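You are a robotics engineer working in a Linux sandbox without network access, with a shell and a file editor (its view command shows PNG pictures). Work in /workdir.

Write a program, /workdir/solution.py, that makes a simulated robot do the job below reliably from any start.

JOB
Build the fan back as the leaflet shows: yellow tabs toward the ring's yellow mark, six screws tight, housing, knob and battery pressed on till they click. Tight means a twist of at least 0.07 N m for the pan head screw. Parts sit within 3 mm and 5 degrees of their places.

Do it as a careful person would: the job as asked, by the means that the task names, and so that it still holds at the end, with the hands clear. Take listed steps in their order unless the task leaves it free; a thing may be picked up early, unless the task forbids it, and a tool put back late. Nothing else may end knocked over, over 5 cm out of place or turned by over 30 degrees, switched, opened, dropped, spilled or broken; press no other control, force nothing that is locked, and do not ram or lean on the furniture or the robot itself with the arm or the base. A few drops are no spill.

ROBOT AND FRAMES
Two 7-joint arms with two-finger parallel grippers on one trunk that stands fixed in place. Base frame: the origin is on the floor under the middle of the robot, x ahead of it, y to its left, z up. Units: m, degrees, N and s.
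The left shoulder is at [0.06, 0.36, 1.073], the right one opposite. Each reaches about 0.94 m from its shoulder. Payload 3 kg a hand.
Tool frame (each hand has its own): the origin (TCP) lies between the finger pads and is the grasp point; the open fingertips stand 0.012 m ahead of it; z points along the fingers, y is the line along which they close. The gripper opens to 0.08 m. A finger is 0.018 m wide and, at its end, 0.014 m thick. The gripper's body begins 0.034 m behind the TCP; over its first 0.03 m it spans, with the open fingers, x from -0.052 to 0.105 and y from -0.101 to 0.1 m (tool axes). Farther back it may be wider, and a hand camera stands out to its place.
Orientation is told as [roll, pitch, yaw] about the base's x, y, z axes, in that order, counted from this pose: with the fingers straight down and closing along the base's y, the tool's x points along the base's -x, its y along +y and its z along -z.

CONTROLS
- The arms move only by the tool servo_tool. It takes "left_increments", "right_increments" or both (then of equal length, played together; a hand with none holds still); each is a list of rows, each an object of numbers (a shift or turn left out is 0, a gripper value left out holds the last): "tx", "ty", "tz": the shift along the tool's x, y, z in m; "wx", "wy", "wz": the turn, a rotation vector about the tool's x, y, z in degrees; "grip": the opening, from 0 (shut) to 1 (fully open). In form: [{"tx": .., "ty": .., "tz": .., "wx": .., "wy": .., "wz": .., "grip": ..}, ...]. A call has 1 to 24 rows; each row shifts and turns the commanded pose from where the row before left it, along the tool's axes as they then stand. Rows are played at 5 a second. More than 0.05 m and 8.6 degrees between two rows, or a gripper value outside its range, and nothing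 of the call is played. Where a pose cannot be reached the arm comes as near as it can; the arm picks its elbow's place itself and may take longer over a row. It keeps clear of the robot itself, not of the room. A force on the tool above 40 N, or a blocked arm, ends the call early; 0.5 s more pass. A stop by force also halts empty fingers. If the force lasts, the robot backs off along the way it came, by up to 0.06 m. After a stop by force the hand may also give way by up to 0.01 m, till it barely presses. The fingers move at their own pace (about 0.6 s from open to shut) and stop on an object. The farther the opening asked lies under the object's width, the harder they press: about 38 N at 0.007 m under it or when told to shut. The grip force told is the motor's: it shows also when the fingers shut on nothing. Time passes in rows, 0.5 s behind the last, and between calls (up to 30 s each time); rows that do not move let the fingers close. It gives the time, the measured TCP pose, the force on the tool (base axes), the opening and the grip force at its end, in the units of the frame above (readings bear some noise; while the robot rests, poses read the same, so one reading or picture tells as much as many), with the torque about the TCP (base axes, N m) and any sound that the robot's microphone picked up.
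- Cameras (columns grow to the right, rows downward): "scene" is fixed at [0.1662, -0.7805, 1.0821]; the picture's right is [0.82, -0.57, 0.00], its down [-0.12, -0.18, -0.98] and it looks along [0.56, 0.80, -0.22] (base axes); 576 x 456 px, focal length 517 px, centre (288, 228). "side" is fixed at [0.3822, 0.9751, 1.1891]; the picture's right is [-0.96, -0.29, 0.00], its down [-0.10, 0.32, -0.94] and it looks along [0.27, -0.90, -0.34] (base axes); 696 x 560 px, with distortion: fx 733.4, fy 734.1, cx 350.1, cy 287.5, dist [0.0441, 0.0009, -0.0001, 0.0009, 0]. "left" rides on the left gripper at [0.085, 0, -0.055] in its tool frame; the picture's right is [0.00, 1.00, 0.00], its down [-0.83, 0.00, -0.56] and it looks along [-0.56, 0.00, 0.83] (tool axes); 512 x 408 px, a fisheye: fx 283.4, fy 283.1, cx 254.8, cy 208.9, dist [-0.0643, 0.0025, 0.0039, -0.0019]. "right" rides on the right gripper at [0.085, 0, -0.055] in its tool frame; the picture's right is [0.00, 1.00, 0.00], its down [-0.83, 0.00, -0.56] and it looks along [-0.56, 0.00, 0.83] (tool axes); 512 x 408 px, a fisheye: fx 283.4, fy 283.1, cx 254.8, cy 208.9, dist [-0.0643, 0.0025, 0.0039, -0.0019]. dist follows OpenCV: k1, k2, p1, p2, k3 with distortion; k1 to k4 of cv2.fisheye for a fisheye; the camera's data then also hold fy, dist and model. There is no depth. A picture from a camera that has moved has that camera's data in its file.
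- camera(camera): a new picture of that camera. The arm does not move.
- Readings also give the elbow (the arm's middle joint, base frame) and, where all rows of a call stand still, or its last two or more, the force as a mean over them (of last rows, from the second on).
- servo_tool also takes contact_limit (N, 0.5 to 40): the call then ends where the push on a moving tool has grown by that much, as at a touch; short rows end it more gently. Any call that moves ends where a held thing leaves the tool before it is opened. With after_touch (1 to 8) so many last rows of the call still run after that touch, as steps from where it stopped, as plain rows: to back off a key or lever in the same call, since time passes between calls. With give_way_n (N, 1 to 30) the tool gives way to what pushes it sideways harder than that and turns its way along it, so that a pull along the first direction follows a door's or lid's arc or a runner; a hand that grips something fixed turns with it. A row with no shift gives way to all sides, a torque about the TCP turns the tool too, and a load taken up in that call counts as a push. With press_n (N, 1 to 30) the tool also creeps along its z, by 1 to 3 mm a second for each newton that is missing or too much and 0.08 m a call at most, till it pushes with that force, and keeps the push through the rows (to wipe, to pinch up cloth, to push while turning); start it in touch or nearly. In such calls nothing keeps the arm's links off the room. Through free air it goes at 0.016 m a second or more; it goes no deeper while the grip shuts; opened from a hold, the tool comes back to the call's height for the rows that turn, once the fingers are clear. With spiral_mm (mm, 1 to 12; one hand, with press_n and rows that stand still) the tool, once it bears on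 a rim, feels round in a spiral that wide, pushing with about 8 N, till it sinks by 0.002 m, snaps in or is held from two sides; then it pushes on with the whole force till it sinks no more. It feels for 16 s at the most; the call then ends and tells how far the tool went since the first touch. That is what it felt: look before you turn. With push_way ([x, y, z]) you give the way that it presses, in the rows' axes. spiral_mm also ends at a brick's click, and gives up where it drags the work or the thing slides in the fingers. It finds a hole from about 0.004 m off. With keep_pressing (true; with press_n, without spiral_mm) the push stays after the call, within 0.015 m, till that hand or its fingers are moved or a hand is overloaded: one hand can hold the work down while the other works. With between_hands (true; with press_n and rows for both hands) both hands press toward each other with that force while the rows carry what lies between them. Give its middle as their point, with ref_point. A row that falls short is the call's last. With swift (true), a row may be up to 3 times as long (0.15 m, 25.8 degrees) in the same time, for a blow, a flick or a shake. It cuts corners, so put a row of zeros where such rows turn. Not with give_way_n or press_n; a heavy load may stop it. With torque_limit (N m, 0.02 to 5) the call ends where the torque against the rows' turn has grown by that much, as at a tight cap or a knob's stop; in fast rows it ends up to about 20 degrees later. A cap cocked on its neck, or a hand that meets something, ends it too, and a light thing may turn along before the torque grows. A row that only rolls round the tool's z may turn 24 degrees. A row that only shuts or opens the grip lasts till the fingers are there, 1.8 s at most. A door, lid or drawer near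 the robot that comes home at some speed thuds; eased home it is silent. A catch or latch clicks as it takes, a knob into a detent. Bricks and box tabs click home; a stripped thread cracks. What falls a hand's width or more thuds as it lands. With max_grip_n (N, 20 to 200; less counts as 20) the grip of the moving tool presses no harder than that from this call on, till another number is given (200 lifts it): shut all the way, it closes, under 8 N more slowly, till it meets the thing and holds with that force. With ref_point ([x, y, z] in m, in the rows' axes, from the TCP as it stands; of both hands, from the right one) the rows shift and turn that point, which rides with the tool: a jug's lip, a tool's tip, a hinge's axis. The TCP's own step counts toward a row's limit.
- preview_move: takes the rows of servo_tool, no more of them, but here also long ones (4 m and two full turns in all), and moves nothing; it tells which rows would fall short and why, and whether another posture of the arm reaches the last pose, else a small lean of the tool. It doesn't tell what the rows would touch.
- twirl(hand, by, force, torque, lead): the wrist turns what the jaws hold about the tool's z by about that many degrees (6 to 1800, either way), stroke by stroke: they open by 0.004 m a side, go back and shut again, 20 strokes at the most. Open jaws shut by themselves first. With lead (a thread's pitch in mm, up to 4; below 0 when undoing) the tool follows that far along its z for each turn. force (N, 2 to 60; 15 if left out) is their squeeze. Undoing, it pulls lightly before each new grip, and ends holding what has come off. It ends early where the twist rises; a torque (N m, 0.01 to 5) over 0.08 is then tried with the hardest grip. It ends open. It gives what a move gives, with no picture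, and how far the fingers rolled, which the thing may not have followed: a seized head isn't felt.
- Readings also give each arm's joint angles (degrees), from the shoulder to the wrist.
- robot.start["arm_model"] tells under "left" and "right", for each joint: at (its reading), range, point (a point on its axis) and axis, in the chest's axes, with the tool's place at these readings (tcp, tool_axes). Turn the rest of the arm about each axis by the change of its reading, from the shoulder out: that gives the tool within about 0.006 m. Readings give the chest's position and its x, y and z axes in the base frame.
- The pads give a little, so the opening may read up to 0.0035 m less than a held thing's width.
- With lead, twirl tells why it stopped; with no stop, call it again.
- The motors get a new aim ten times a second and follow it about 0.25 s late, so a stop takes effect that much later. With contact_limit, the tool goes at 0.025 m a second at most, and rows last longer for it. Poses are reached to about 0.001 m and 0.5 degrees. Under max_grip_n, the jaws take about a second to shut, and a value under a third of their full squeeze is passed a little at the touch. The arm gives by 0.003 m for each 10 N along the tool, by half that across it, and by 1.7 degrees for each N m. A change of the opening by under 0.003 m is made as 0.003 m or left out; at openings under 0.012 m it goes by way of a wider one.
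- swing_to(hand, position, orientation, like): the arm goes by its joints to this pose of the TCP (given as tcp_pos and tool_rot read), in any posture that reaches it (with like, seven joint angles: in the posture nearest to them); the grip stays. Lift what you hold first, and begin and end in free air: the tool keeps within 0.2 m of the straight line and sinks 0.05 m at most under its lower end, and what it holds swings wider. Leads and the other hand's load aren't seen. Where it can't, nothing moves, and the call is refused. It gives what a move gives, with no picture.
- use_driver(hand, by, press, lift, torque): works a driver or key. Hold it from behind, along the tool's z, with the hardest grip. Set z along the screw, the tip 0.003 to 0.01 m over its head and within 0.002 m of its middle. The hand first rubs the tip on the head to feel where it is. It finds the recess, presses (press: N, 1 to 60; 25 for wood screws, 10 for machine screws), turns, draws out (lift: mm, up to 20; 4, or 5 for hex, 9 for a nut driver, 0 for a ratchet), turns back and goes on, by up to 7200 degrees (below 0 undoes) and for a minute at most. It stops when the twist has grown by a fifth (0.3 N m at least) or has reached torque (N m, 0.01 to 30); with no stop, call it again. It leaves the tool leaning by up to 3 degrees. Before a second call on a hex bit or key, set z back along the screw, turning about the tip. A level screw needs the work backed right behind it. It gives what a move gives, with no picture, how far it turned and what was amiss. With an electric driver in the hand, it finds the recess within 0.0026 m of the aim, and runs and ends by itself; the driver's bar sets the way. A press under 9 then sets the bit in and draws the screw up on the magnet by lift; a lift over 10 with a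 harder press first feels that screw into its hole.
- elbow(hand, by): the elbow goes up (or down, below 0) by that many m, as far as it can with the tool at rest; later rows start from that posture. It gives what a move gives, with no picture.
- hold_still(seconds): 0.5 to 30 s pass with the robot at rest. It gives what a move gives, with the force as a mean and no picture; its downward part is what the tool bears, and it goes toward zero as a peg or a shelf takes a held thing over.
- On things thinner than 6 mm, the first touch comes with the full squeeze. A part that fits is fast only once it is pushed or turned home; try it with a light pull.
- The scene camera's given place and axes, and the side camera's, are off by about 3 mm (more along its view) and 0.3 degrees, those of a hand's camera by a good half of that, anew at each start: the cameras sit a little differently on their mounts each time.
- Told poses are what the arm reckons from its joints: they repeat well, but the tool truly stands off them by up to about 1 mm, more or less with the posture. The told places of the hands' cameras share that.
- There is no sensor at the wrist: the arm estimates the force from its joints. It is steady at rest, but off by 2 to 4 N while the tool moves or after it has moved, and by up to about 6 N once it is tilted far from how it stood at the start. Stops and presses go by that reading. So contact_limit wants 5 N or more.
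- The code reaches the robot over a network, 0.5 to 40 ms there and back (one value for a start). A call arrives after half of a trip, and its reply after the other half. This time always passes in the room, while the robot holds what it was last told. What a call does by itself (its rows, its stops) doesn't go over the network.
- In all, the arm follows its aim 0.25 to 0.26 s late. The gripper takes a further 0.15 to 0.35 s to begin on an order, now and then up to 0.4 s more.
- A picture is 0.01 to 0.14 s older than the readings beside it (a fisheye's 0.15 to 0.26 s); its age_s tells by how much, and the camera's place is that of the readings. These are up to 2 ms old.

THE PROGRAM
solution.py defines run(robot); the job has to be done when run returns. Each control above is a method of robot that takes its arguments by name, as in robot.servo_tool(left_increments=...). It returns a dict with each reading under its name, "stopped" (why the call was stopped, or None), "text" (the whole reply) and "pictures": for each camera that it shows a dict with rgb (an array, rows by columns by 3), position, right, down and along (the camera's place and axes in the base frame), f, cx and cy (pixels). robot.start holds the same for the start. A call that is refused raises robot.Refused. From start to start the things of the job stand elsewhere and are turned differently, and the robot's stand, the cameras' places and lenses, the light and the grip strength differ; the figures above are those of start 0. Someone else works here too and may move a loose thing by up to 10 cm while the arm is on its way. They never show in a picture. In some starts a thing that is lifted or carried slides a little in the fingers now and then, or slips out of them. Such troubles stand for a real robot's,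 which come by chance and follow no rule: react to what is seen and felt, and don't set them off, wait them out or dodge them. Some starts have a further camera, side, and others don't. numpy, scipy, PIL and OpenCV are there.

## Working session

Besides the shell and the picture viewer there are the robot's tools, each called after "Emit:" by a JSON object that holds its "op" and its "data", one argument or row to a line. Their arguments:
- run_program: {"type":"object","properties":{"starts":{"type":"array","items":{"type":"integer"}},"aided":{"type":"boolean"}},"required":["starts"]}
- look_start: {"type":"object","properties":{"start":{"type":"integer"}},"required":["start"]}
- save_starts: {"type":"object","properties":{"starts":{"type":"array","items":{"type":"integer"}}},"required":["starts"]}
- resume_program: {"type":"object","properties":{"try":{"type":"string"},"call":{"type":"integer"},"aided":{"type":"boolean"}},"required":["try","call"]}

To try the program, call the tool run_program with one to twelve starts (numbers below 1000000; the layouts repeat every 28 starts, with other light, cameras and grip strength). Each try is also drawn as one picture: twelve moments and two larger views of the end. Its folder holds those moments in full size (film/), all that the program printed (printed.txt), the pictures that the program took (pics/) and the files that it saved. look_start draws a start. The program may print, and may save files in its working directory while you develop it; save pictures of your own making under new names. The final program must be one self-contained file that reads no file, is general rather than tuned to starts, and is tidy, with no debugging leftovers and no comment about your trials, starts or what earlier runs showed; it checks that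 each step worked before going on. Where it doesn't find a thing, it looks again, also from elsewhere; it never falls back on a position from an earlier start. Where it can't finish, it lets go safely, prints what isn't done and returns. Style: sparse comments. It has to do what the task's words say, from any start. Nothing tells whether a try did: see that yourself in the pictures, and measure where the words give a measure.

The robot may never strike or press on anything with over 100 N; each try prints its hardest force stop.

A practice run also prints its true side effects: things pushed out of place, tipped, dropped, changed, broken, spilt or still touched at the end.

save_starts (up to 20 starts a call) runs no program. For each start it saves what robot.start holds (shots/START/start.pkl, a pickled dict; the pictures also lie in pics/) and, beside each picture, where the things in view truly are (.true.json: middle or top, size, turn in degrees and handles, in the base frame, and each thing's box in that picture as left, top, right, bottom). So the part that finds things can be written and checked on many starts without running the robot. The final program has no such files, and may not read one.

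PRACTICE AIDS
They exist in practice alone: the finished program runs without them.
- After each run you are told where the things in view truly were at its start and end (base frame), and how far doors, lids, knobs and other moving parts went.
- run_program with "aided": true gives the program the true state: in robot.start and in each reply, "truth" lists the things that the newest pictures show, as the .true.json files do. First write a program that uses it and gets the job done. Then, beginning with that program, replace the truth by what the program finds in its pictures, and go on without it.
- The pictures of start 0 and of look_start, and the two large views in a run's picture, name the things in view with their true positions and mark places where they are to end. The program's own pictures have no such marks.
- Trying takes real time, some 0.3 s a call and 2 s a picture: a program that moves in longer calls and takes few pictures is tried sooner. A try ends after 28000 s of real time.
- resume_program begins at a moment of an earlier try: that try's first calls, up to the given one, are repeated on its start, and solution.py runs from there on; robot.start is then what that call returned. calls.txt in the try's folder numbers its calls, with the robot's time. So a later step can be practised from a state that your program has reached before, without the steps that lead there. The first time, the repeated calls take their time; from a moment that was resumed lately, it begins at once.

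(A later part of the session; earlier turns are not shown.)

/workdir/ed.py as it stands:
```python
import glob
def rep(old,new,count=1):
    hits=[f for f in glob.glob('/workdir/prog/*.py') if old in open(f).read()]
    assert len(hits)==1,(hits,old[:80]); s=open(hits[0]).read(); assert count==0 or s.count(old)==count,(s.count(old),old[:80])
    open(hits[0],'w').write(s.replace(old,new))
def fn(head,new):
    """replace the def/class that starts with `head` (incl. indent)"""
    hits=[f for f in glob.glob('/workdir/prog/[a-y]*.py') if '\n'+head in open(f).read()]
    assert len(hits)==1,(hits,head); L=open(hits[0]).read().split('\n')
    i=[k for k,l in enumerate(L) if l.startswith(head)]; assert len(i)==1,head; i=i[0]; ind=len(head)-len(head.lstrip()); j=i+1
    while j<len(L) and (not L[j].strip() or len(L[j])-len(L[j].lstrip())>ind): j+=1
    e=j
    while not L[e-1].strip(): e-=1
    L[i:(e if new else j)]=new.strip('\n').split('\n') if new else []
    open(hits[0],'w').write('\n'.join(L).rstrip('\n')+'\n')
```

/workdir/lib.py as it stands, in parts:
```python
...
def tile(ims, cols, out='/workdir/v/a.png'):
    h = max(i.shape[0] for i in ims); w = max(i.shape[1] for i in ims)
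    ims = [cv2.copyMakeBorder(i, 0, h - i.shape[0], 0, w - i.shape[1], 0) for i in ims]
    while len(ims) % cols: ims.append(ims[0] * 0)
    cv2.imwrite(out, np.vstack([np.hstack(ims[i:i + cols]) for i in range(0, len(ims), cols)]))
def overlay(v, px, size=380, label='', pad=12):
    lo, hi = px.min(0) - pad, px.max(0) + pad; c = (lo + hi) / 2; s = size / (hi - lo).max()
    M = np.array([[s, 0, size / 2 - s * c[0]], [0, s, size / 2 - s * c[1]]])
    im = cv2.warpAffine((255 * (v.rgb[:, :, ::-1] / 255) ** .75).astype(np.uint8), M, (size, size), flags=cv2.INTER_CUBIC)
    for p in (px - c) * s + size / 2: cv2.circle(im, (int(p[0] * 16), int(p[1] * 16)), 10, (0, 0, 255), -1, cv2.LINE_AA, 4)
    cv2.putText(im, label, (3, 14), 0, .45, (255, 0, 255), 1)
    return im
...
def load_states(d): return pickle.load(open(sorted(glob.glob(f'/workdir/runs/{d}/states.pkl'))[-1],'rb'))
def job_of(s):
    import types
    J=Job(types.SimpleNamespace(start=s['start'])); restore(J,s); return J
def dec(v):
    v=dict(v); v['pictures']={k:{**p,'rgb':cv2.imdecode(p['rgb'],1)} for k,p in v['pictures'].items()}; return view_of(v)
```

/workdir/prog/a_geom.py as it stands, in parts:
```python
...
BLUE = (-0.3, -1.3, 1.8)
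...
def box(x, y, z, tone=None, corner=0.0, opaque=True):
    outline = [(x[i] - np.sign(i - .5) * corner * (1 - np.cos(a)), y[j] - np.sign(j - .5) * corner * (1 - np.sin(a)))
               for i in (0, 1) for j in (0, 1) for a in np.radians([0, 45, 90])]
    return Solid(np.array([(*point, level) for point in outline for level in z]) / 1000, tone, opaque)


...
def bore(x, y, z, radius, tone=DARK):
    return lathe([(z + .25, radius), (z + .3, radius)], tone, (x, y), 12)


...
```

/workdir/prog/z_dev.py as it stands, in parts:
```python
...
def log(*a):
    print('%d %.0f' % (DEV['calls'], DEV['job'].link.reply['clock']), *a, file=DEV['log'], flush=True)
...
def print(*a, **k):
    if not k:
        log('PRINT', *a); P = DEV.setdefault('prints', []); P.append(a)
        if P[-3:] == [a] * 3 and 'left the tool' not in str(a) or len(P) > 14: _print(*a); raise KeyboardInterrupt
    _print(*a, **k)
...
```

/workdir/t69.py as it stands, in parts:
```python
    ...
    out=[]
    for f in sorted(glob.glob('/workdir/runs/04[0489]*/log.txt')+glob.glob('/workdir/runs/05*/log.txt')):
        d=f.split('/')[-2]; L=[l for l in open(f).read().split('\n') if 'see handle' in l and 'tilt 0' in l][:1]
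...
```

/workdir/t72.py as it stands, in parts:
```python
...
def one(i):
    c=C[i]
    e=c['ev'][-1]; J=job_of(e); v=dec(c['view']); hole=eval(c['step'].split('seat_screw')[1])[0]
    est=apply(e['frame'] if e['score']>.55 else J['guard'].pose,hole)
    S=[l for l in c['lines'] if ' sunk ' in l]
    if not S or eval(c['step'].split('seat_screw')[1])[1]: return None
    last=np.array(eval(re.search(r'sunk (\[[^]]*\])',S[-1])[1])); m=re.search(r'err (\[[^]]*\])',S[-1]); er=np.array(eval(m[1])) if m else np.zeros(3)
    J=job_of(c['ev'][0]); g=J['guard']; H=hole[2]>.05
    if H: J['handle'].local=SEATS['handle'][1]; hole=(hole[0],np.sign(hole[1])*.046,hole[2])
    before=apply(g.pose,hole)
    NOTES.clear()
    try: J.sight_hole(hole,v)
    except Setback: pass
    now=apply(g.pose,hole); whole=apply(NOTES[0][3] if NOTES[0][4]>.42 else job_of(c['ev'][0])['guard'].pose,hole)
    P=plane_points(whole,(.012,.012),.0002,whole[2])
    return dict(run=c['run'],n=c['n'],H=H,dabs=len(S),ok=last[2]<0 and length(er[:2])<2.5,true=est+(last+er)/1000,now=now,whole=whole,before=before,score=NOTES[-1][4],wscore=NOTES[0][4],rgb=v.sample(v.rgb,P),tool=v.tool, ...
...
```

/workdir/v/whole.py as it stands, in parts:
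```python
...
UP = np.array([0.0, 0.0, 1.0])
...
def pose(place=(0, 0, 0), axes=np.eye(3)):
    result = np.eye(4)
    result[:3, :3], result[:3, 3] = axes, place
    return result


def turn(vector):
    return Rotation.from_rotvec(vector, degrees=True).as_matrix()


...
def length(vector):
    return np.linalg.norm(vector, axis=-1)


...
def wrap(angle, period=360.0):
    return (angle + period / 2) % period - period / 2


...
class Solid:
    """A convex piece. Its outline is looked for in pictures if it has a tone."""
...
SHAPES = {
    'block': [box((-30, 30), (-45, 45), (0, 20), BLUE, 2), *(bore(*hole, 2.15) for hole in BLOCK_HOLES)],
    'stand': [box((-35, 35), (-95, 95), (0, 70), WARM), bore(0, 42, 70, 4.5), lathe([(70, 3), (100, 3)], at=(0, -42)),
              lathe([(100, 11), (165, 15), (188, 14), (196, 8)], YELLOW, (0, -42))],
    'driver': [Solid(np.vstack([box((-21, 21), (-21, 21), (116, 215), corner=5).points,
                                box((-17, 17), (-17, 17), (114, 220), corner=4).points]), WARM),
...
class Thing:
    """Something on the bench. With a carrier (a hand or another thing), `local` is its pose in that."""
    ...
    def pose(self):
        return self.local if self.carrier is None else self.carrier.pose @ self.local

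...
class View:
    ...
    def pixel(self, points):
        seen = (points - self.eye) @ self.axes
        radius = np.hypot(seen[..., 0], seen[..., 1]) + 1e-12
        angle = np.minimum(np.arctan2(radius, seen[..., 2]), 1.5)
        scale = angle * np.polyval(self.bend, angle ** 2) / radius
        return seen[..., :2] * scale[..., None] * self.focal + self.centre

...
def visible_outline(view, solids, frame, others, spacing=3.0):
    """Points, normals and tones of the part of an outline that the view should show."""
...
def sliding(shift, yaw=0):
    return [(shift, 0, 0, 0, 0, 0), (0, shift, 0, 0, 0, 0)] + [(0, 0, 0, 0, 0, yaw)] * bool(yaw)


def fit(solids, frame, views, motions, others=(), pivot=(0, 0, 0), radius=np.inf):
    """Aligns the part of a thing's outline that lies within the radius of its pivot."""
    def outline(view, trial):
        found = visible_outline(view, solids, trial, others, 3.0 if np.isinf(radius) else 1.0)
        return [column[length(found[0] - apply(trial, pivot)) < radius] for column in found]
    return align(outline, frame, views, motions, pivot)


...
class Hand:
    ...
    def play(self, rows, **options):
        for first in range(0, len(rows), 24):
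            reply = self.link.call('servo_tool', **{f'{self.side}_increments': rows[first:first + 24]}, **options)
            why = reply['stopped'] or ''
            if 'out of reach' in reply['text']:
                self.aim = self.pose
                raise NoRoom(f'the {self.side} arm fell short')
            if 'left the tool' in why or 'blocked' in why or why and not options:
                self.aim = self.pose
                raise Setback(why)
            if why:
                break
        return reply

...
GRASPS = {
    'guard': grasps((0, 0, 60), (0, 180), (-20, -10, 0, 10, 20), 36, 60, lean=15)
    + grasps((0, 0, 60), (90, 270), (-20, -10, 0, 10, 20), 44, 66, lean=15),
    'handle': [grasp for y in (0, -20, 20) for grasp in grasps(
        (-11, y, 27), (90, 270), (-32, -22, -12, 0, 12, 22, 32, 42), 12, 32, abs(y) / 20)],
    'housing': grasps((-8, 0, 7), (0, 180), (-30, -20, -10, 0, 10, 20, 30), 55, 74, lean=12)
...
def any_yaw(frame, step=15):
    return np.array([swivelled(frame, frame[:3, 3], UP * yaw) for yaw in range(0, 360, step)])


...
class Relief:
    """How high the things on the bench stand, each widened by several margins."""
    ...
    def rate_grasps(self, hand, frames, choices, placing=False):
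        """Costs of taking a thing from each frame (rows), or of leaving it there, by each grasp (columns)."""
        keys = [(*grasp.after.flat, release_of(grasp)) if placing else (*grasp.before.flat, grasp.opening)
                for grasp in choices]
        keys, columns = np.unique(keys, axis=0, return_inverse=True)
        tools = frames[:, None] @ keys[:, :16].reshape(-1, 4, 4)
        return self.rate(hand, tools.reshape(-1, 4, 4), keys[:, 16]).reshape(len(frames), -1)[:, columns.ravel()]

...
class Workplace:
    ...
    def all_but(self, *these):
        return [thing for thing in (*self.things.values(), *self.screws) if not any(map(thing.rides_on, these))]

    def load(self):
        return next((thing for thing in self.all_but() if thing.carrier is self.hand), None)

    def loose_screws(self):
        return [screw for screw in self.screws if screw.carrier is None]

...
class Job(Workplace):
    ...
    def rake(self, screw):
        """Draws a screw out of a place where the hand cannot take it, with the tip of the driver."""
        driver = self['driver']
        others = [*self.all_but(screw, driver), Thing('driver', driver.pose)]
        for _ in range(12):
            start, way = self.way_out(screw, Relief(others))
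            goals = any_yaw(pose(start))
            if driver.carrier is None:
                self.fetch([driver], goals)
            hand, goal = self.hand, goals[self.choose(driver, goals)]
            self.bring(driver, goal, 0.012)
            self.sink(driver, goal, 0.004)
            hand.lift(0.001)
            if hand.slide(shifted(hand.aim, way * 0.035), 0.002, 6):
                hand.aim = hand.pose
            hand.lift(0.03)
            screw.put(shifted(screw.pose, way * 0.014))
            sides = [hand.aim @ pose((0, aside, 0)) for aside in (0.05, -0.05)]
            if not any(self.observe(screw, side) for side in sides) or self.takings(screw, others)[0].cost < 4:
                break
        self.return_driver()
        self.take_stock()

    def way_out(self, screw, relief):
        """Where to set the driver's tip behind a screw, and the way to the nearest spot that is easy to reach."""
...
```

```bash
cd /workdir && export OMP_NUM_THREADS=1 OPENBLAS_NUM_THREADS=1 && cat > t76.py <<'E'
from lib import *
import re
np.set_printoptions(suppress=True,linewidth=170,precision=2)
S=load_states('055_start352'); J=job_of(S['states'][-1]); s=J.loose_screws()[0]; d=J['driver']; h=J.hands['right']
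others=[*J.all_but(s,d),Thing('driver',d.pose)]
start,way=J.way_out(s,Relief(others)); print(start,way)
for lean in (0,10,20,30):
    G=np.array([pose(start,turn(UP*21.7)@turn((0,-lean,0))@turn(UP*y)) for y in range(0,360,30)])
    for R in (Relief(J.all_but(d)),Relief([])): print(lean,R.rate_grasps(h,G,GRASPS['driver'],True).min(1))
E=[]
for f in glob.glob('runs/0[45]*/log.txt'):
    L=open(f).read().split('\n')
    for i,l in enumerate(L[:-2]):
        if 'see block' in l:
            w=re.search(r'v(\d+) ([\d.]+) (\[[^]]*\])',l); sh=eval(w[3])
            E.append((f[5:17],int(w[1]),float(w[2]),length(sh)))
E.sort(key=lambda e:-e[3]); print(len(E),np.percentile([e[3] for e in E],[50,90,99]),np.percentile([e[2] for e in E],[0,1,10,50])); print([(a,b,c,round(float(d),1)) for a,b,c,d in E[:22]])
ims=[]
for run,n,sc,sh in [e for e in E[:40] if e[0][:3]>'047'][:12]:
    e=[e for e in load_states(run)['events'] if e['view']==n][0]; J=job_of(e); v=dec(pickle.load(open(f'runs/{run}/views.pkl','rb'))[n])
    P=visible_outline(v,J['block'].solids,e['frame'],[t for t in J.all_but() if t is not J['block']])[0]
    ims.append(overlay(v,v.pixel(P),300,'%s %d %.2f %.1f'%(run,n,sc,sh)))
tile(ims,4)
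E
python3 t76.py
```

```text
[ 0.9  -0.02  0.75] [-0.71 -0.71  0.  ]
0 [inf inf inf inf inf inf inf inf inf inf inf inf]
0 [inf inf inf inf inf inf inf inf inf inf inf inf]
10 [0.   0.   1.47  inf 1.55 0.   0.   0.   1.47  inf 1.55 0.  ]
10 [0.   0.   1.47  inf 1.55 0.   0.   0.   1.47  inf 1.55 0.  ]
20 [0.   0.   0.   0.23 0.93 0.25 0.   0.   0.   0.23 0.93 0.25]
20 [0.   0.   0.   0.23 0.08 0.   0.   0.   0.   0.23 0.08 0.  ]
30 [ inf 1.92 0.   0.   0.   1.35  inf 1.92 0.   0.   0.   1.35]
30 [ inf 1.92 0.   0.   0.   1.35  inf 1.92 0.   0.   0.   1.35]
1616 [0.58 1.6  2.69] [0.5  0.53 0.6  0.68]
[('055_start339', 25, 0.69, 3.8), ('055_start352', 52, 0.56, 3.7), ('055_start352', 63, 0.51, 3.5), ('055_start352', 54, 0.55, 3.2), ('054_start319', 43, 0.58, 3.2), ('049_start232', 65, 0.67, 3.0), ('055_start352', 21, 0.71, 3.0), ('054_start319', 45, 0.62, 2.9), ('049_start239', 65, 0.63, 2.9), ('055_start339', 21, 0.68, 2.8), ('054_start330', 43, 0.59, 2.8), ('040_start156', 60, 0.71, 2.8), ('049_start232', 85, 0.69, 2.8), ('040_start142', 40, 0.56, 2.7), ('040_start156', 107, 0.75, 2.7), ('049_start232', 54, 0.62, 2.7), ('055_start355', 77, 0.52, 2.7), ('040_start149', 57, 0.57, 2.6), ('049_start247', 108, 0.67, 2.6), ('054_start319', 38, 0.53, 2.6), ('052_start252', 56, 0.68, 2.5), ('049_start247', 110, 0.68, 2.5)]
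```

View /workdir/v/a.png

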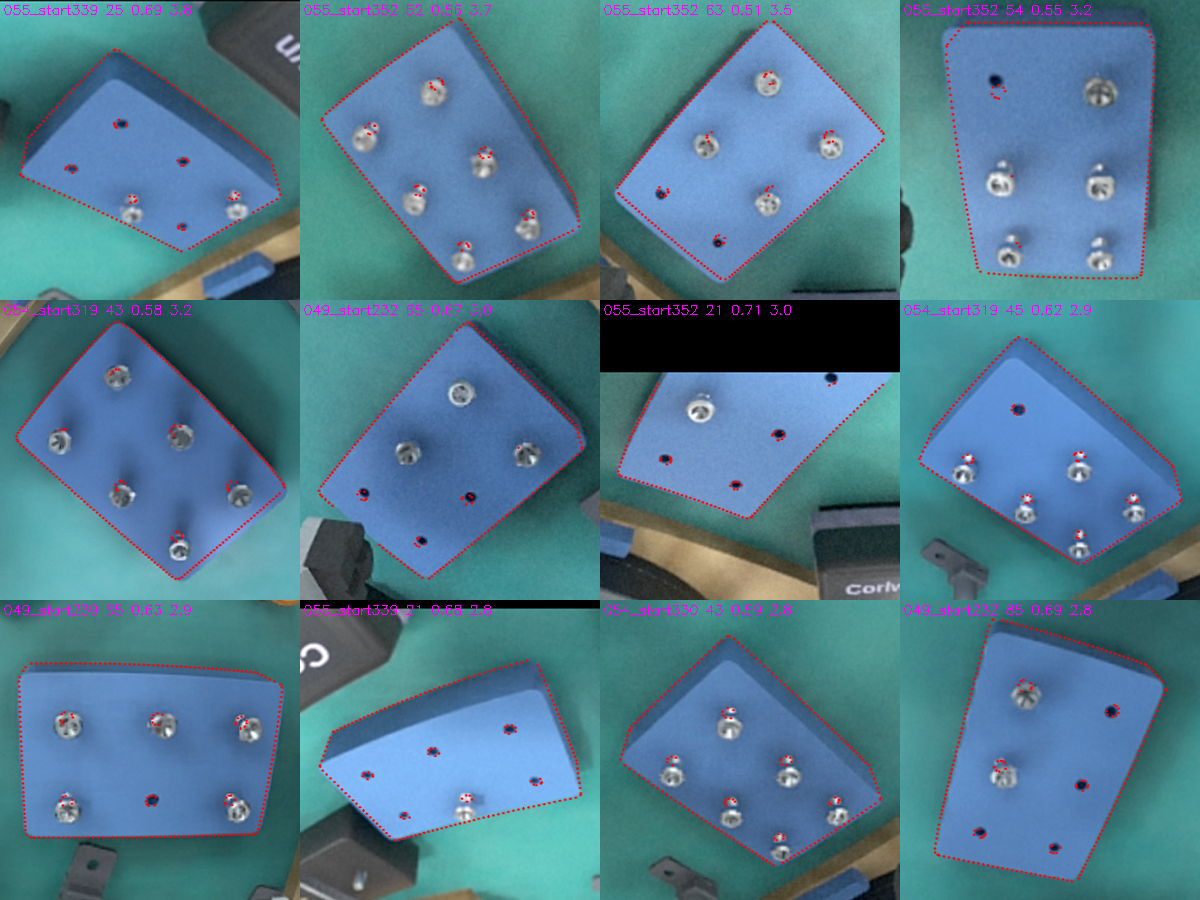

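```bash
cd /workdir && export OMP_NUM_THREADS=1 OPENBLAS_NUM_THREADS=1 && ulimit -v 3500000 && sed -n '/^class Solid/,/^def lathe/p' prog/a_geom.py; grep -n "BLUE" prog/a_geom.py | head -3; cat > t77.py <<'E'
from lib import *
out=[]
for f in sorted(glob.glob('/workdir/runs/049*/states.pkl')+glob.glob('/workdir/runs/05[345]*/states.pkl')):
    S=pickle.load(open(f,'rb')); V=pickle.load(open(f.replace('states','views'),'rb'))
    for e in S['events']:
        if e['what']=='update' and e['things'][min(e['index'],len(e['things'])-1)][0]=='block':
            out.append((f.split('/')[-2],{**e,'foreign':np.packbits(e['foreign']),'shape':e['foreign'].shape},V[e['view']]))
pickle.dump(out,open('v/blocks.pkl','wb')); print(len(out))
E
python3 t77.py; cat > t78.py <<'E'
from lib import *
from multiprocessing import Pool
np.set_printoptions(suppress=True,linewidth=170,precision=3)
C=pickle.load(open('v/blocks.pkl','rb'))[::9]
def model(w=30,l=45,h=20,c=2,hx=15,hy=30,r=2.15): return [box((-w,w),(-l,l),(0,h),BLUE,c),*(bore(x,y,h,r) for x in(-hx,hx) for y in(-hy,0,hy))]
P=[{}]+[{k:v} for k,vs in dict(w=(29.5,30.5),l=(44.5,45.5,46,46.5,47),h=(19,21,22),c=(1,3),hx=(14.5,15.5),hy=(29.5,30.5,31),r=(1.9,2.4)).items() for v in vs]
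M=[model(**p) for p in P]
def one(i):
    run,e,o=C[i]; e={**e,'foreign':np.unpackbits(e['foreign'])[:np.prod(e['shape'])].reshape(e['shape'])>0}
    J=job_of(e); v=dec(o); oth=[t for t in J.all_but() if t is not J['block'] and t.kind in('screw','battery','housing')]
    return [fit(m,e['frame'],[v],sliding(.003,2),oth)[1] for m in M]
R=np.array(Pool(2).map(one,range(len(C))))
for p,r in zip(P,R.T): print(p,r.mean().round(4))
E
timeout 500 python3 t78.py
```

```text
class Solid:
    """A convex piece. Its outline is looked for in pictures if it has a tone."""

    def __init__(self, points, tone=None, opaque=True):
        self.points, self.tone, self.opaque = np.array(points, float), tone, opaque
        hull = ConvexHull(self.points)
        self.planes = np.unique(hull.equations.round(6), axis=0)
        edges = [(np.delete(hull.simplices[i], k), (i, j))
                 for i, row in enumerate(hull.neighbors) for k, j in enumerate(row)
                 if i < j and hull.equations[i, :3] @ hull.equations[j, :3] < 0.9999]
        self.ends = self.points[[ends for ends, _ in edges]]
        self.sides = hull.equations[[list(sides) for _, sides in edges]]

    def moved(self, frame):
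        return Solid(apply(frame, self.points), self.tone, self.opaque)

    def distance(self, points):
        return (points @ self.planes[:, :3].T + self.planes[:, 3]).max(-1)

    def outline(self, eye):
        facing = self.sides @ np.append(eye, 1) > 0
        return self.ends[facing[:, 0] != facing[:, 1]]

    def hides(self, points, eye, margin):
        start = points @ self.planes[:, :3].T + self.planes[:, 3] - margin
        slope = (eye - points) @ self.planes[:, :3].T + 1e-12
        crossing = -start / slope
        return np.where(slope < 0, crossing, 0).max(1) < np.where(slope > 0, crossing, 1).min(1)


# The builders below take millimetres.

def box(x, y, z, tone=None, corner=0.0, opaque=True):
    outline = [(x[i] - np.sign(i - .5) * corner * (1 - np.cos(a)), y[j] - np.sign(j - .5) * corner * (1 - np.sin(a)))
               for i in (0, 1) for j in (0, 1) for a in np.radians([0, 45, 90])]
    return Solid(np.array([(*point, level) for point in outline for level in z]) / 1000, tone, opaque)


def lathe(profile, tone=None, at=(0, 0), facets=20, opaque=True):
124:BLUE = (-0.3, -1.3, 1.8)
201:    'block': [box((-30, 30), (-45, 45), (0, 20), BLUE, 2), *(bore(*hole, 2.15) for hole in BLOCK_HOLES)],
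932
{} 0.6767
{'w': 29.5} 0.6558
{'w': 30.5} 0.6506
{'l': 44.5} 0.6397
{'l': 45.5} 0.7046
{'l': 46} 0.7116
{'l': 46.5} 0.6903
{'l': 47} 0.6482
{'h': 19} 0.6391
{'h': 21} 0.6804
{'h': 22} 0.6516
{'c': 1} 0.6724
{'c': 3} 0.6769
{'hx': 14.5} 0.67
{'hx': 15.5} 0.6659
{'hy': 29.5} 0.6735
{'hy': 30.5} 0.6704
{'hy': 31} 0.6606
{'r': 1.9} 0.6851
{'r': 2.4} 0.6584
```

```bash
cd /workdir && export OMP_NUM_THREADS=1 OPENBLAS_NUM_THREADS=1 && ulimit -v 3500000 && python3 - <<'E'
s=open('t78.py').read()
s=s.replace('l=45,h=20,c=2,hx=15,hy=30,r=2.15','l=46,h=20,c=2,hx=15,hy=30,r=1.95').replace("dict(w=(29.5,30.5),l=(44.5,45.5,46,46.5,47),h=(19,21,22),c=(1,3),hx=(14.5,15.5),hy=(29.5,30.5,31),r=(1.9,2.4))","dict(w=(29.8,30.2),l=(45.8,46.2),h=(19.5,20.5),c=(1,3),r=(1.75,2.1))")
open('t78.py','w').write(s)
E
timeout 280 python3 t78.py; cat > t79.py <<'E'
from lib import *
from multiprocessing import Pool
np.set_printoptions(suppress=True,linewidth=170,precision=3)
C=[]
for f in sorted(glob.glob('/workdir/runs/05[45]*/states.pkl')):
    S=pickle.load(open(f,'rb')); V=pickle.load(open(f.replace('states','views'),'rb')); seen={}
    for e in S['events']:
        k=e['things'][min(e['index'],len(e['things'])-1)][0]
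        if e['what']=='update' and k in('housing','battery','knob','stand','jig','ring') and e['score']>.5 and seen.setdefault(k,0)<(2 if k=='housing' else 1): seen[k]+=1; C.append((k,e,V[e['view']]))
def grown(solids,axis,d):
    P=np.vstack([s.points for s in solids]); f=np.ones(3); f[axis]=1+d/1000/np.abs(P[:,axis]).max()
    return [Solid(s.points*f,s.tone,s.opaque) for s in solids]
M={k:[SHAPES[k]]+[grown(SHAPES[k],a,d) for a in range(3) for d in(-.6,.6)] for k in {c[0] for c in C}}
def one(i):
    k,e,o=C[i]; J=job_of(e); v=dec(o); oth=[t for t in J.all_but() if t is not J[k] and t.kind in('driver','battery','housing','handle') and not t.lost] if e['foreign'] is not None else []
    return [fit(m,e['frame'],[v],sliding(.002),oth)[1] for m in M[k]]
C=[c for c in C if c[1]['foreign'] is not None]
R=np.array(Pool(2).map(one,range(len(C))))
for k in M:
    s=[c[0]==k for c in C]
    if any(s): r=R[s].mean(0); print(k,sum(s),r[0].round(3),(r[1:]-r[0]))
E
timeout 280 python3 t79.py
```

```text
{} 0.7192
{'w': 29.8} 0.7181
{'w': 30.2} 0.7124
{'l': 45.8} 0.7192
{'l': 46.2} 0.7145
{'h': 19.5} 0.7191
{'h': 20.5} 0.7073
{'c': 1} 0.7092
{'c': 3} 0.7272
{'r': 1.75} 0.7223
{'r': 2.1} 0.7129
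housing 44 0.71 [-0.04   0.013 -0.062 -0.031 -0.012  0.003]
knob 22 0.865 [ 0.003 -0.07  -0.031 -0.05   0.018 -0.028]
stand 24 0.734 [-0.013 -0.002 -0.026  0.004 -0.009  0.005]
battery 22 0.667 [ 0.031 -0.006 -0.036  0.039  0.006 -0.006]
```

```bash
cd /workdir && python3 - <<'E'
from ed import *
rep("box((-30, 30), (-45, 45), (0, 20), BLUE, 2), *(bore(*hole, 2.15)","box((-30, 30), (-46, 46), (0, 20), BLUE, 3), *(bore(*hole, 1.85)")
rep("""            goals = any_yaw(pose(start))
""","""            goals = np.vstack([pose(start, turn((0, -lean, 0))) @ any_yaw(np.eye(4)) for lean in (0, 10, 20)])
""")
E
./lg 055_start341 560 640 | cut -c1-130; ./lg 055_start341 800 1010 | grep -A14 "plan lying" | head -40 | cut -c1-130; sed -n '478,489p' runs/055_start353/calls.txt | tr '\n' ';'; echo; sed -n '360,369p' runs/055_start355/calls.txt | tr '\n' ';'; echo;  ./lg 055_start353 487 600 | head -14| cut -c1-130; ./lg 055_start355 367 500 | head -16 | cut -c1-130
```

```text
564 gripped w 7.8 z .4 err [.1 .6 -.4] tilt 1
573 see guard v56 .59 [.2 .8 0] 1.7 err [-1.5 1.1 0] yaw -.8 
573 see guard v56 .71 [-.1 -.7 0] 0 err [-1.5 1.8 0] yaw -.8 
573 disc [.2 0 ]
578 brought [.1 -.3 9.7] F [0 -1 1] w 7.8 err [-.2 -.1 -.2] tilt 1 [0 15 46]
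579 sunk [.7 .1 -1.9] F [1 -2 -1] w 7.8 err [-.8 .6 .4] 
581 STEP seat_screw ((-.0919 -.0919 .0065) None)
581 plan standing screw [589.5 -105.6 762] right 2.4 direct [0 15 -90]
588 swung off [-10 0 10 0 0 0 0] .6
593 see block v57 .67 [-.1 1.4 0] 0 
593 see screw v57 1.00 [0 0 0] -.1 err [.6 -.8 0] [.78 .75 .87 1]
603 gripped w 7.8 z 0 err [.5 -.4 0] tilt 2
613 see guard v58 .58 [-2.3 1.8 0] -1 err [.9 -.9 0] yaw .2 
613 see guard v58 .71 [-.1 .1 0] 0 err [1 -1 0] yaw .2 
613 disc [0 0]
619 brought [-.4 .1 9.8] F [1 1 1] w 7.8 err [-.2 -.4 -.3] tilt 1 [0 15 135]
620 sunk [.2 .3 -1.6] F [2 0 0] w 7.8 err [.3 -.6 .1] 
622 STEP tighten ((0.0919 .0919 .0065),)
622 plan driver [728.8 -232.2 756] right 0 direct [0 -30 0]
629 see stand v59 .76 [1.6 0 0] 0 
634 gripped w 42 z -.3 [-.4 -.9 .3] ax [-.01 0 0]
890 plan lying screw [510.9 15.9 790.8] right 6.9 detour [-3 -4 34]
896 see screw v90 .67 [-4.5 -1.7 0] -20.9 err [-.4 -.6 3.5] tilt 98 [.67 .66 .61]
901 see screw v91 .76 [-15.5 19.5 0] 176 err [2.3 -6.2 3.5] tilt 98 [.76 .71 .73]
901 plan lying screw [495.4 35.4 790.8] right 6.8 detour [1 7 -145]
911 gripped w 16.9 z 3.1 err [8.1 4.6 -1.1] tilt 96
922 brought [.4 .3 8.3] F [0 0 0] w 16.9 err [-4.2 8.5 -.8] tilt 95 [0 7 -60]
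923 sunk [.2 -.2 2.5] F [-1 -1 5] w 16.7 err [-5 9 -1] tilt 94 
925 plan lying screw [467.3 -180.4 751.8] right 0 direct [0 45 120]
933 see screw v92 .92 [.3 20.3 0] 87.8 err [.3 -.7 -.5] tilt 80 [.92 .72 .73]
933 plan lying screw [467.5 -160.1 751.8] left 3 direct [0 45 -152]
936 route via 1
942 see screw v93 .93 [-.8 -.6 0] 1.7 err [1 .1 -.5] tilt 80 [.93 .78 .7]
950 gripped w 7.8 z .1 err [1 .1 -.6] tilt 79
958 see block v94 .68 [.3 -1.9 0] .2 
961 brought [-.4 .4 5.7] F [-1 0 1] w 7.8 err [-.3 .7 -.2] tilt 2 [0 -34 -20]
962 sunk [.1 .2 -.8] F [0 0 0] w 7.8 err [.2 .9 -.7] tilt 1 
969 see block v95 .66 [0 -.2 0] .1 
969 see screw v95 .93 [0 0 0] -160.2 err [.2 1.2 0] [.84 .77 .74 .93]
969 plan standing screw [559.8 -166.2 762] left 1 direct [0 0 0]
973 see block v96 .66 [.3 0 0] 0 
973 see screw v96 .96 [0 0 0] 0 err [-.1 1.2 0] [.84 .78 .78 .96]
978 gripped w 7.8 z .1 err [-.4 .7 -.1] tilt 1
984 see guard v97 .63 [-.6 .7 0] 1.2 err [.7 -.1 0] yaw -.4 
984 see guard v97 .84 [0 -.1 0] 0 err [.6 0 0] yaw -.4 
478 654.6 s camera;479 655.9 s servo_tool;480 656.9 s servo_tool;481 657.8 s swing_to;482 659.3 s servo_tool;483 661.5 s servo_tool;484 663.0 s servo_tool;485 664.5 s servo_tool;486 665.3 s servo_tool;487 666.3 s servo_tool;488 667.1 s servo_tool;489 668.2 s servo_tool;
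360 511.2 s camera;361 512.5 s servo_tool;362 513.3 s servo_tool;363 515.8 s servo_tool;364 517.3 s servo_tool;365 518.8 s servo_tool;366 519.6 s servo_tool;367 520.7 s servo_tool;368 521.8 s servo_tool;369 523.0 s servo_tool;
487 ! stopped in row 1 (right hand): the force on the tool passed its limit at 40 N 
487 PRINT stand_screw_ahead: stopped in row 1 (right hand): the force on the tool passed its limit at 40 N 
514 swung off [8 0 -8 0 0 0 0] .9
515 swung off [12 0 -12 0 0 0 0] .3
528 STEP stand_screw_ahead ()
528 plan lying screw [732.1 -135.8 751.8] right 7.3 detour [-1 26 35]
535 see screw v61 .96 [-.3 .5 0] 1 err [1.1 .1 -.5] tilt 80 [.96 .83 .79]
546 gripped w 7.8 z -.8 err [2.2 -1.1 .7] tilt 81
555 brought [0 .2 7.4] F [0 -2 0] w 7.8 err [1.3 .2 0] tilt 81 [0 26 120]
556 sunk [0 0 0] F [1 -1 0] w 7.8 err [1.3 .4 .4] tilt 81 
558 plan lying screw [447.3 -271.8 751.8] right .8 direct [0 45 -60]
567 see screw v62 .94 [1.5 .7 0] -6.9 err [.7 .1 -.5] tilt 80 [.94 .78 .73]
575 gripped w 7.8 z -.5 err [.7 .5 0] tilt 80
584 see block v63 .70 [.2 .7 0] 0 
367 ! stopped in row 1 (right hand): the force on the tool passed its limit at 40 N 
367 PRINT stand_screw_ahead: stopped in row 1 (right hand): the force on the tool passed its limit at 40 N 
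369 route via 1
373 swung off [6 0 -6 0 0 0 0] .7
432 route via 1
434 swung off [7 0 -7 0 0 0 0] .5
451 route via 1
470 examined supine handle v49 [801.7 -147.1 768.2] tilt 91 err [1.4 3.2 .2] yaw -2.6 tilt 91 [(0.94 'sup' .6) (0.87 'sup' .63) (0
470 STEP stand_screw_ahead ()
470 plan lying screw [829.5 -72.5 751.8] right 6.2 detour [4 -2 -73]
478 see screw v52 .96 [.7 -.8 0] 1.6 err [.7 .9 -.5] tilt 80 [.96 .77 .56]
487 gripped w 0 z 6.4 err [4.8 15.1 -8.2] tilt 89
487 PRINT stand_screw_ahead: the grasp on the screw failed
489 route via 1
492 swung off [7 0 -7 0 0 0 0] .4
```

```bash
cd /workdir && export OMP_NUM_THREADS=1 OPENBLAS_NUM_THREADS=1 && cat > t80.py <<'E'
from lib import *
import re
R=[]
for f in sorted(glob.glob('runs/04[489]*/log.txt')+glob.glob('runs/05*/log.txt')):
    L=[l for l in open(f).read().split('\n') if l and not re.search('swung|route|slow|spots',l)]
    try: E={e['view']:e for e in pickle.load(open(f.replace('log.txt','states.pkl'),'rb'))['events']}
    except Exception: continue
    plan=None; fr=None
    for i,l in enumerate(L):
        if ' plan ' in l: plan=l if 'lying screw' in l and 'None' not in l else None
        if 'see screw' in l and '[' in l: fr=E[int(re.search(r' v(\d+)',l)[1])]['frame']
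        if plan and ('gripped' in l or 'force on' in l) and fr is not None:
            a=[float(x) for x in plan.split('[')[-1].strip(']').split()]
            ask=wrap(np.degrees(np.arctan2(fr[1,2],fr[0,2]))-a[2])
            g=re.search(r'w ([-\d.]+) z ([-\d.]+)',l); er=re.search(r'err (\[[^]]*\])',l)
            nxt=next((m for m in L[i+1:] if re.search('PRINT|sunk|STEP',m)),'')
            R.append((f[5:17],l.split()[0],'detour' in plan,float(plan.split(' de' if 'detour' in plan else ' di')[0].split()[-1]),a[0],a[1],round(float(ask)),float(g[1]) if g else -1,float(g[2]) if g else 99,round(float(length(eval(er[1])))) if er else -1,'slip' if 'left the tool' in nxt else 'fail' if 'PRINT' in nxt else 'ok')); plan=None
for det in (False,True):
    S=[r for r in R if r[2]==det]; print('detour',det,len(S),{k:sum(r[-1]==k for r in S) for k in('ok','slip','fail')})
S=[r for r in R if r[2]]
for lo in range(0,90,15):
    T=[r for r in S if lo<=90-abs(abs(r[6])-90)<=lo+15]; print(lo,len(T),{k:sum(r[-1]==k for r in T) for k in('ok','slip','fail')},'wide',sum(r[7]>12 for r in T))
for r in R:
    if r[-1]=='fail' : print(r)
E
python3 t80.py
```

```text
detour False 501 {'ok': 465, 'slip': 34, 'fail': 2}
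detour True 462 {'ok': 398, 'slip': 37, 'fail': 27}
0 164 {'ok': 147, 'slip': 15, 'fail': 2} wide 0
15 171 {'ok': 151, 'slip': 15, 'fail': 5} wide 0
30 56 {'ok': 51, 'slip': 2, 'fail': 3} wide 0
45 48 {'ok': 34, 'slip': 1, 'fail': 13} wide 2
60 38 {'ok': 29, 'slip': 3, 'fail': 6} wide 21
75 11 {'ok': 9, 'slip': 2, 'fail': 0} wide 9
('044_start176', '464', True, 6.1, 0.0, 14.0, 133, 8.1, -0.2, 4, 'fail')
('044_start179', '118', True, 1.1, -0.0, -0.0, 152, 0.0, -0.2, 25, 'fail')
('044_start194', '311', True, 1.4, -0.0, -0.0, -19, 0.0, -0.0, 46, 'fail')
('048_start202', '198', True, 2.9, 1.0, -5.0, -46, 2.4, -0.0, 11, 'fail')
('048_start205', '424', True, 4.6, -1.0, 2.0, 116, -1, 99, -1, 'fail')
('048_start208', '120', True, 5.6, 0.0, 7.0, -55, 7.7, -0.4, 2, 'fail')
('048_start208', '1130', True, 6.8, -0.0, 32.0, 58, 0.0, -0.7, 29, 'fail')
('048_start208', '1277', True, 6.1, 0.0, 28.0, 23, 2.9, 0.1, 8, 'fail')
('048_start210', '174', True, 4.2, -2.0, 6.0, 58, 2.9, 2.8, 7, 'fail')
('048_start217', '565', True, 10.8, -1.0, 29.0, -60, 2.9, 2.3, 7, 'fail')
('048_start219', '443', True, 5.4, -0.0, 25.0, 50, 3.0, 3.6, 7, 'fail')
('049_start238', '376', True, 4.2, 1.0, 8.0, -175, 0.0, -0.3, 88, 'fail')
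('049_start239', '89', True, 1.6, 0.0, -8.0, -158, 0.0, -0.2, 74, 'fail')
('049_start243', '149', True, 1.5, -2.0, 6.0, 16, 0.0, -0.5, 88, 'fail')
('049_start247', '88', True, 1.3, -1.0, 4.0, 6, 0.0, -0.5, 51, 'fail')
('049_start247', '866', True, 3.8, -1.0, -2.0, 44, 9.3, 0.1, 4, 'fail')
('053_start280', '148', False, 0.8, -0.0, 45.0, -2, 0.0, -0.5, 42, 'fail')
('053_start281', '126', False, 0.0, 0.0, 45.0, 7, -1, 99, -1, 'fail')
('053_start288', '285', True, 14.1, -0.0, 14.0, 135, 7.8, -0.4, 1, 'fail')
('053_start300', '989', True, 5.9, -1.0, 37.0, -69, 0.0, -0.5, 11, 'fail')
('054_start316', '450', True, 6.1, 0.0, 14.0, 134, 8.0, -0.2, 5, 'fail')
('054_start328', '886', True, 5.3, 1.0, 43.0, -51, 0.0, -0.8, 23, 'fail')
('055_start342', '321', True, 2.9, 0.0, 0.0, -71, 0.0, 0.4, 17, 'fail')
('055_start343', '214', True, 4.5, -3.0, -3.0, -124, 0.0, -0.2, 38, 'fail')
('055_start348', '441', True, 3.4, -1.0, -4.0, 133, 0.0, -0.2, 128, 'fail')
('055_start353', '487', True, 8.4, 0.0, -20.0, 124, -1, 99, -1, 'fail')
('055_start355', '367', True, 5.3, 2.0, 6.0, -37, -1, 99, -1, 'fail')
('055_start355', '487', True, 6.2, 4.0, -2.0, -110, 0.0, 6.4, 18, 'fail')
('055_start357', '501', True, 7.0, 0.0, 41.0, -61, 0.0, -0.1, 22, 'fail')
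```

```bash
cd /workdir && ls && wc -l prog/*.py && grep -n "askew" prog/*.py
```

```text
at.py
build.py
drops.py
dry.py
e1.py
e2.py
e3.py
e4.py
ed.py
ev.py
exp
keep
lg
lgs
lib.py
lint.py
m1.py
meas.py
mont.py
pics
pp.py
prog
pv.py
runs
shots
solution.py
src
start0
sv.py
t1.py
t10.py
t11.py
t12.py
t13.py
t14.py
t15.py
t16.py
t17.py
t18.py
t19.py
t2.py
t20.py
t21.py
t22.py
t23.py
t24.py
t25.py
t26.py
t27.py
t28.py
t3.py
t30.py
t31.py
t32.py
t33.py
t34.py
t35.py
t36.py
t37.py
t38.py
t39.py
t4.py
t40.py
t41.py
t42.py
t43.py
t44.py
t45.py
t46.py
t47.py
t48.py
t49.py
t5.py
t50.py
t51.py
t52.py
t53.py
t54.py
t55.py
t56.py
t57.py
t58.py
t59.py
t6.py
t60.py
t61.py
t62.py
t63.py
t64.py
t65.py
t66.py
t67.py
t68.py
t69.py
t7.py
t70.py
t71.py
t72.py
t73.py
t74.py
t75.py
t76.py
t77.py
t78.py
t79.py
t8.py
t80.py
t9.py
tr.py
v
w.py
   363 prog/a_geom.py
    66 prog/b_view.py
   408 prog/b_wsight.py
   198 prog/c_arm.py
   243 prog/d_plan.py
   403 prog/e_work.py
   611 prog/f_job.py
    96 prog/z_dev.py
  2388 total
prog/d_plan.py:49:# the hand may be askew and rolled, and the width between the pads.
prog/d_plan.py:83:    first, last, yaw, askew, roll, width = HOLDS[kind][-int(dice[0] > 0)]
prog/d_plan.py:85:    yaw, askew, roll, pitch = yaw + 180 * (dice[1] > 0), askew * dice[2], roll * dice[3], 46 * dice[4]
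prog/d_plan.py:86:    tool = pose(point, turn(UP * (yaw + askew)) @ turn((roll, 0, 0)) @ tool_axes(0, pitch))
prog/d_plan.py:100:            + (askew / 90) ** 2 * {'knob': 0, 'inverted screw': 0, 'lying screw': 2.5}.get(kind, 10))
prog/f_job.py:433:        askew = (apply(guard.pose, hole) - driver.place) * (1, 1, 0)
prog/f_job.py:434:        if clicked and length(askew) > 0.003:
prog/f_job.py:435:            driver.put(shifted(driver.pose, askew * 0.8), hand)
```

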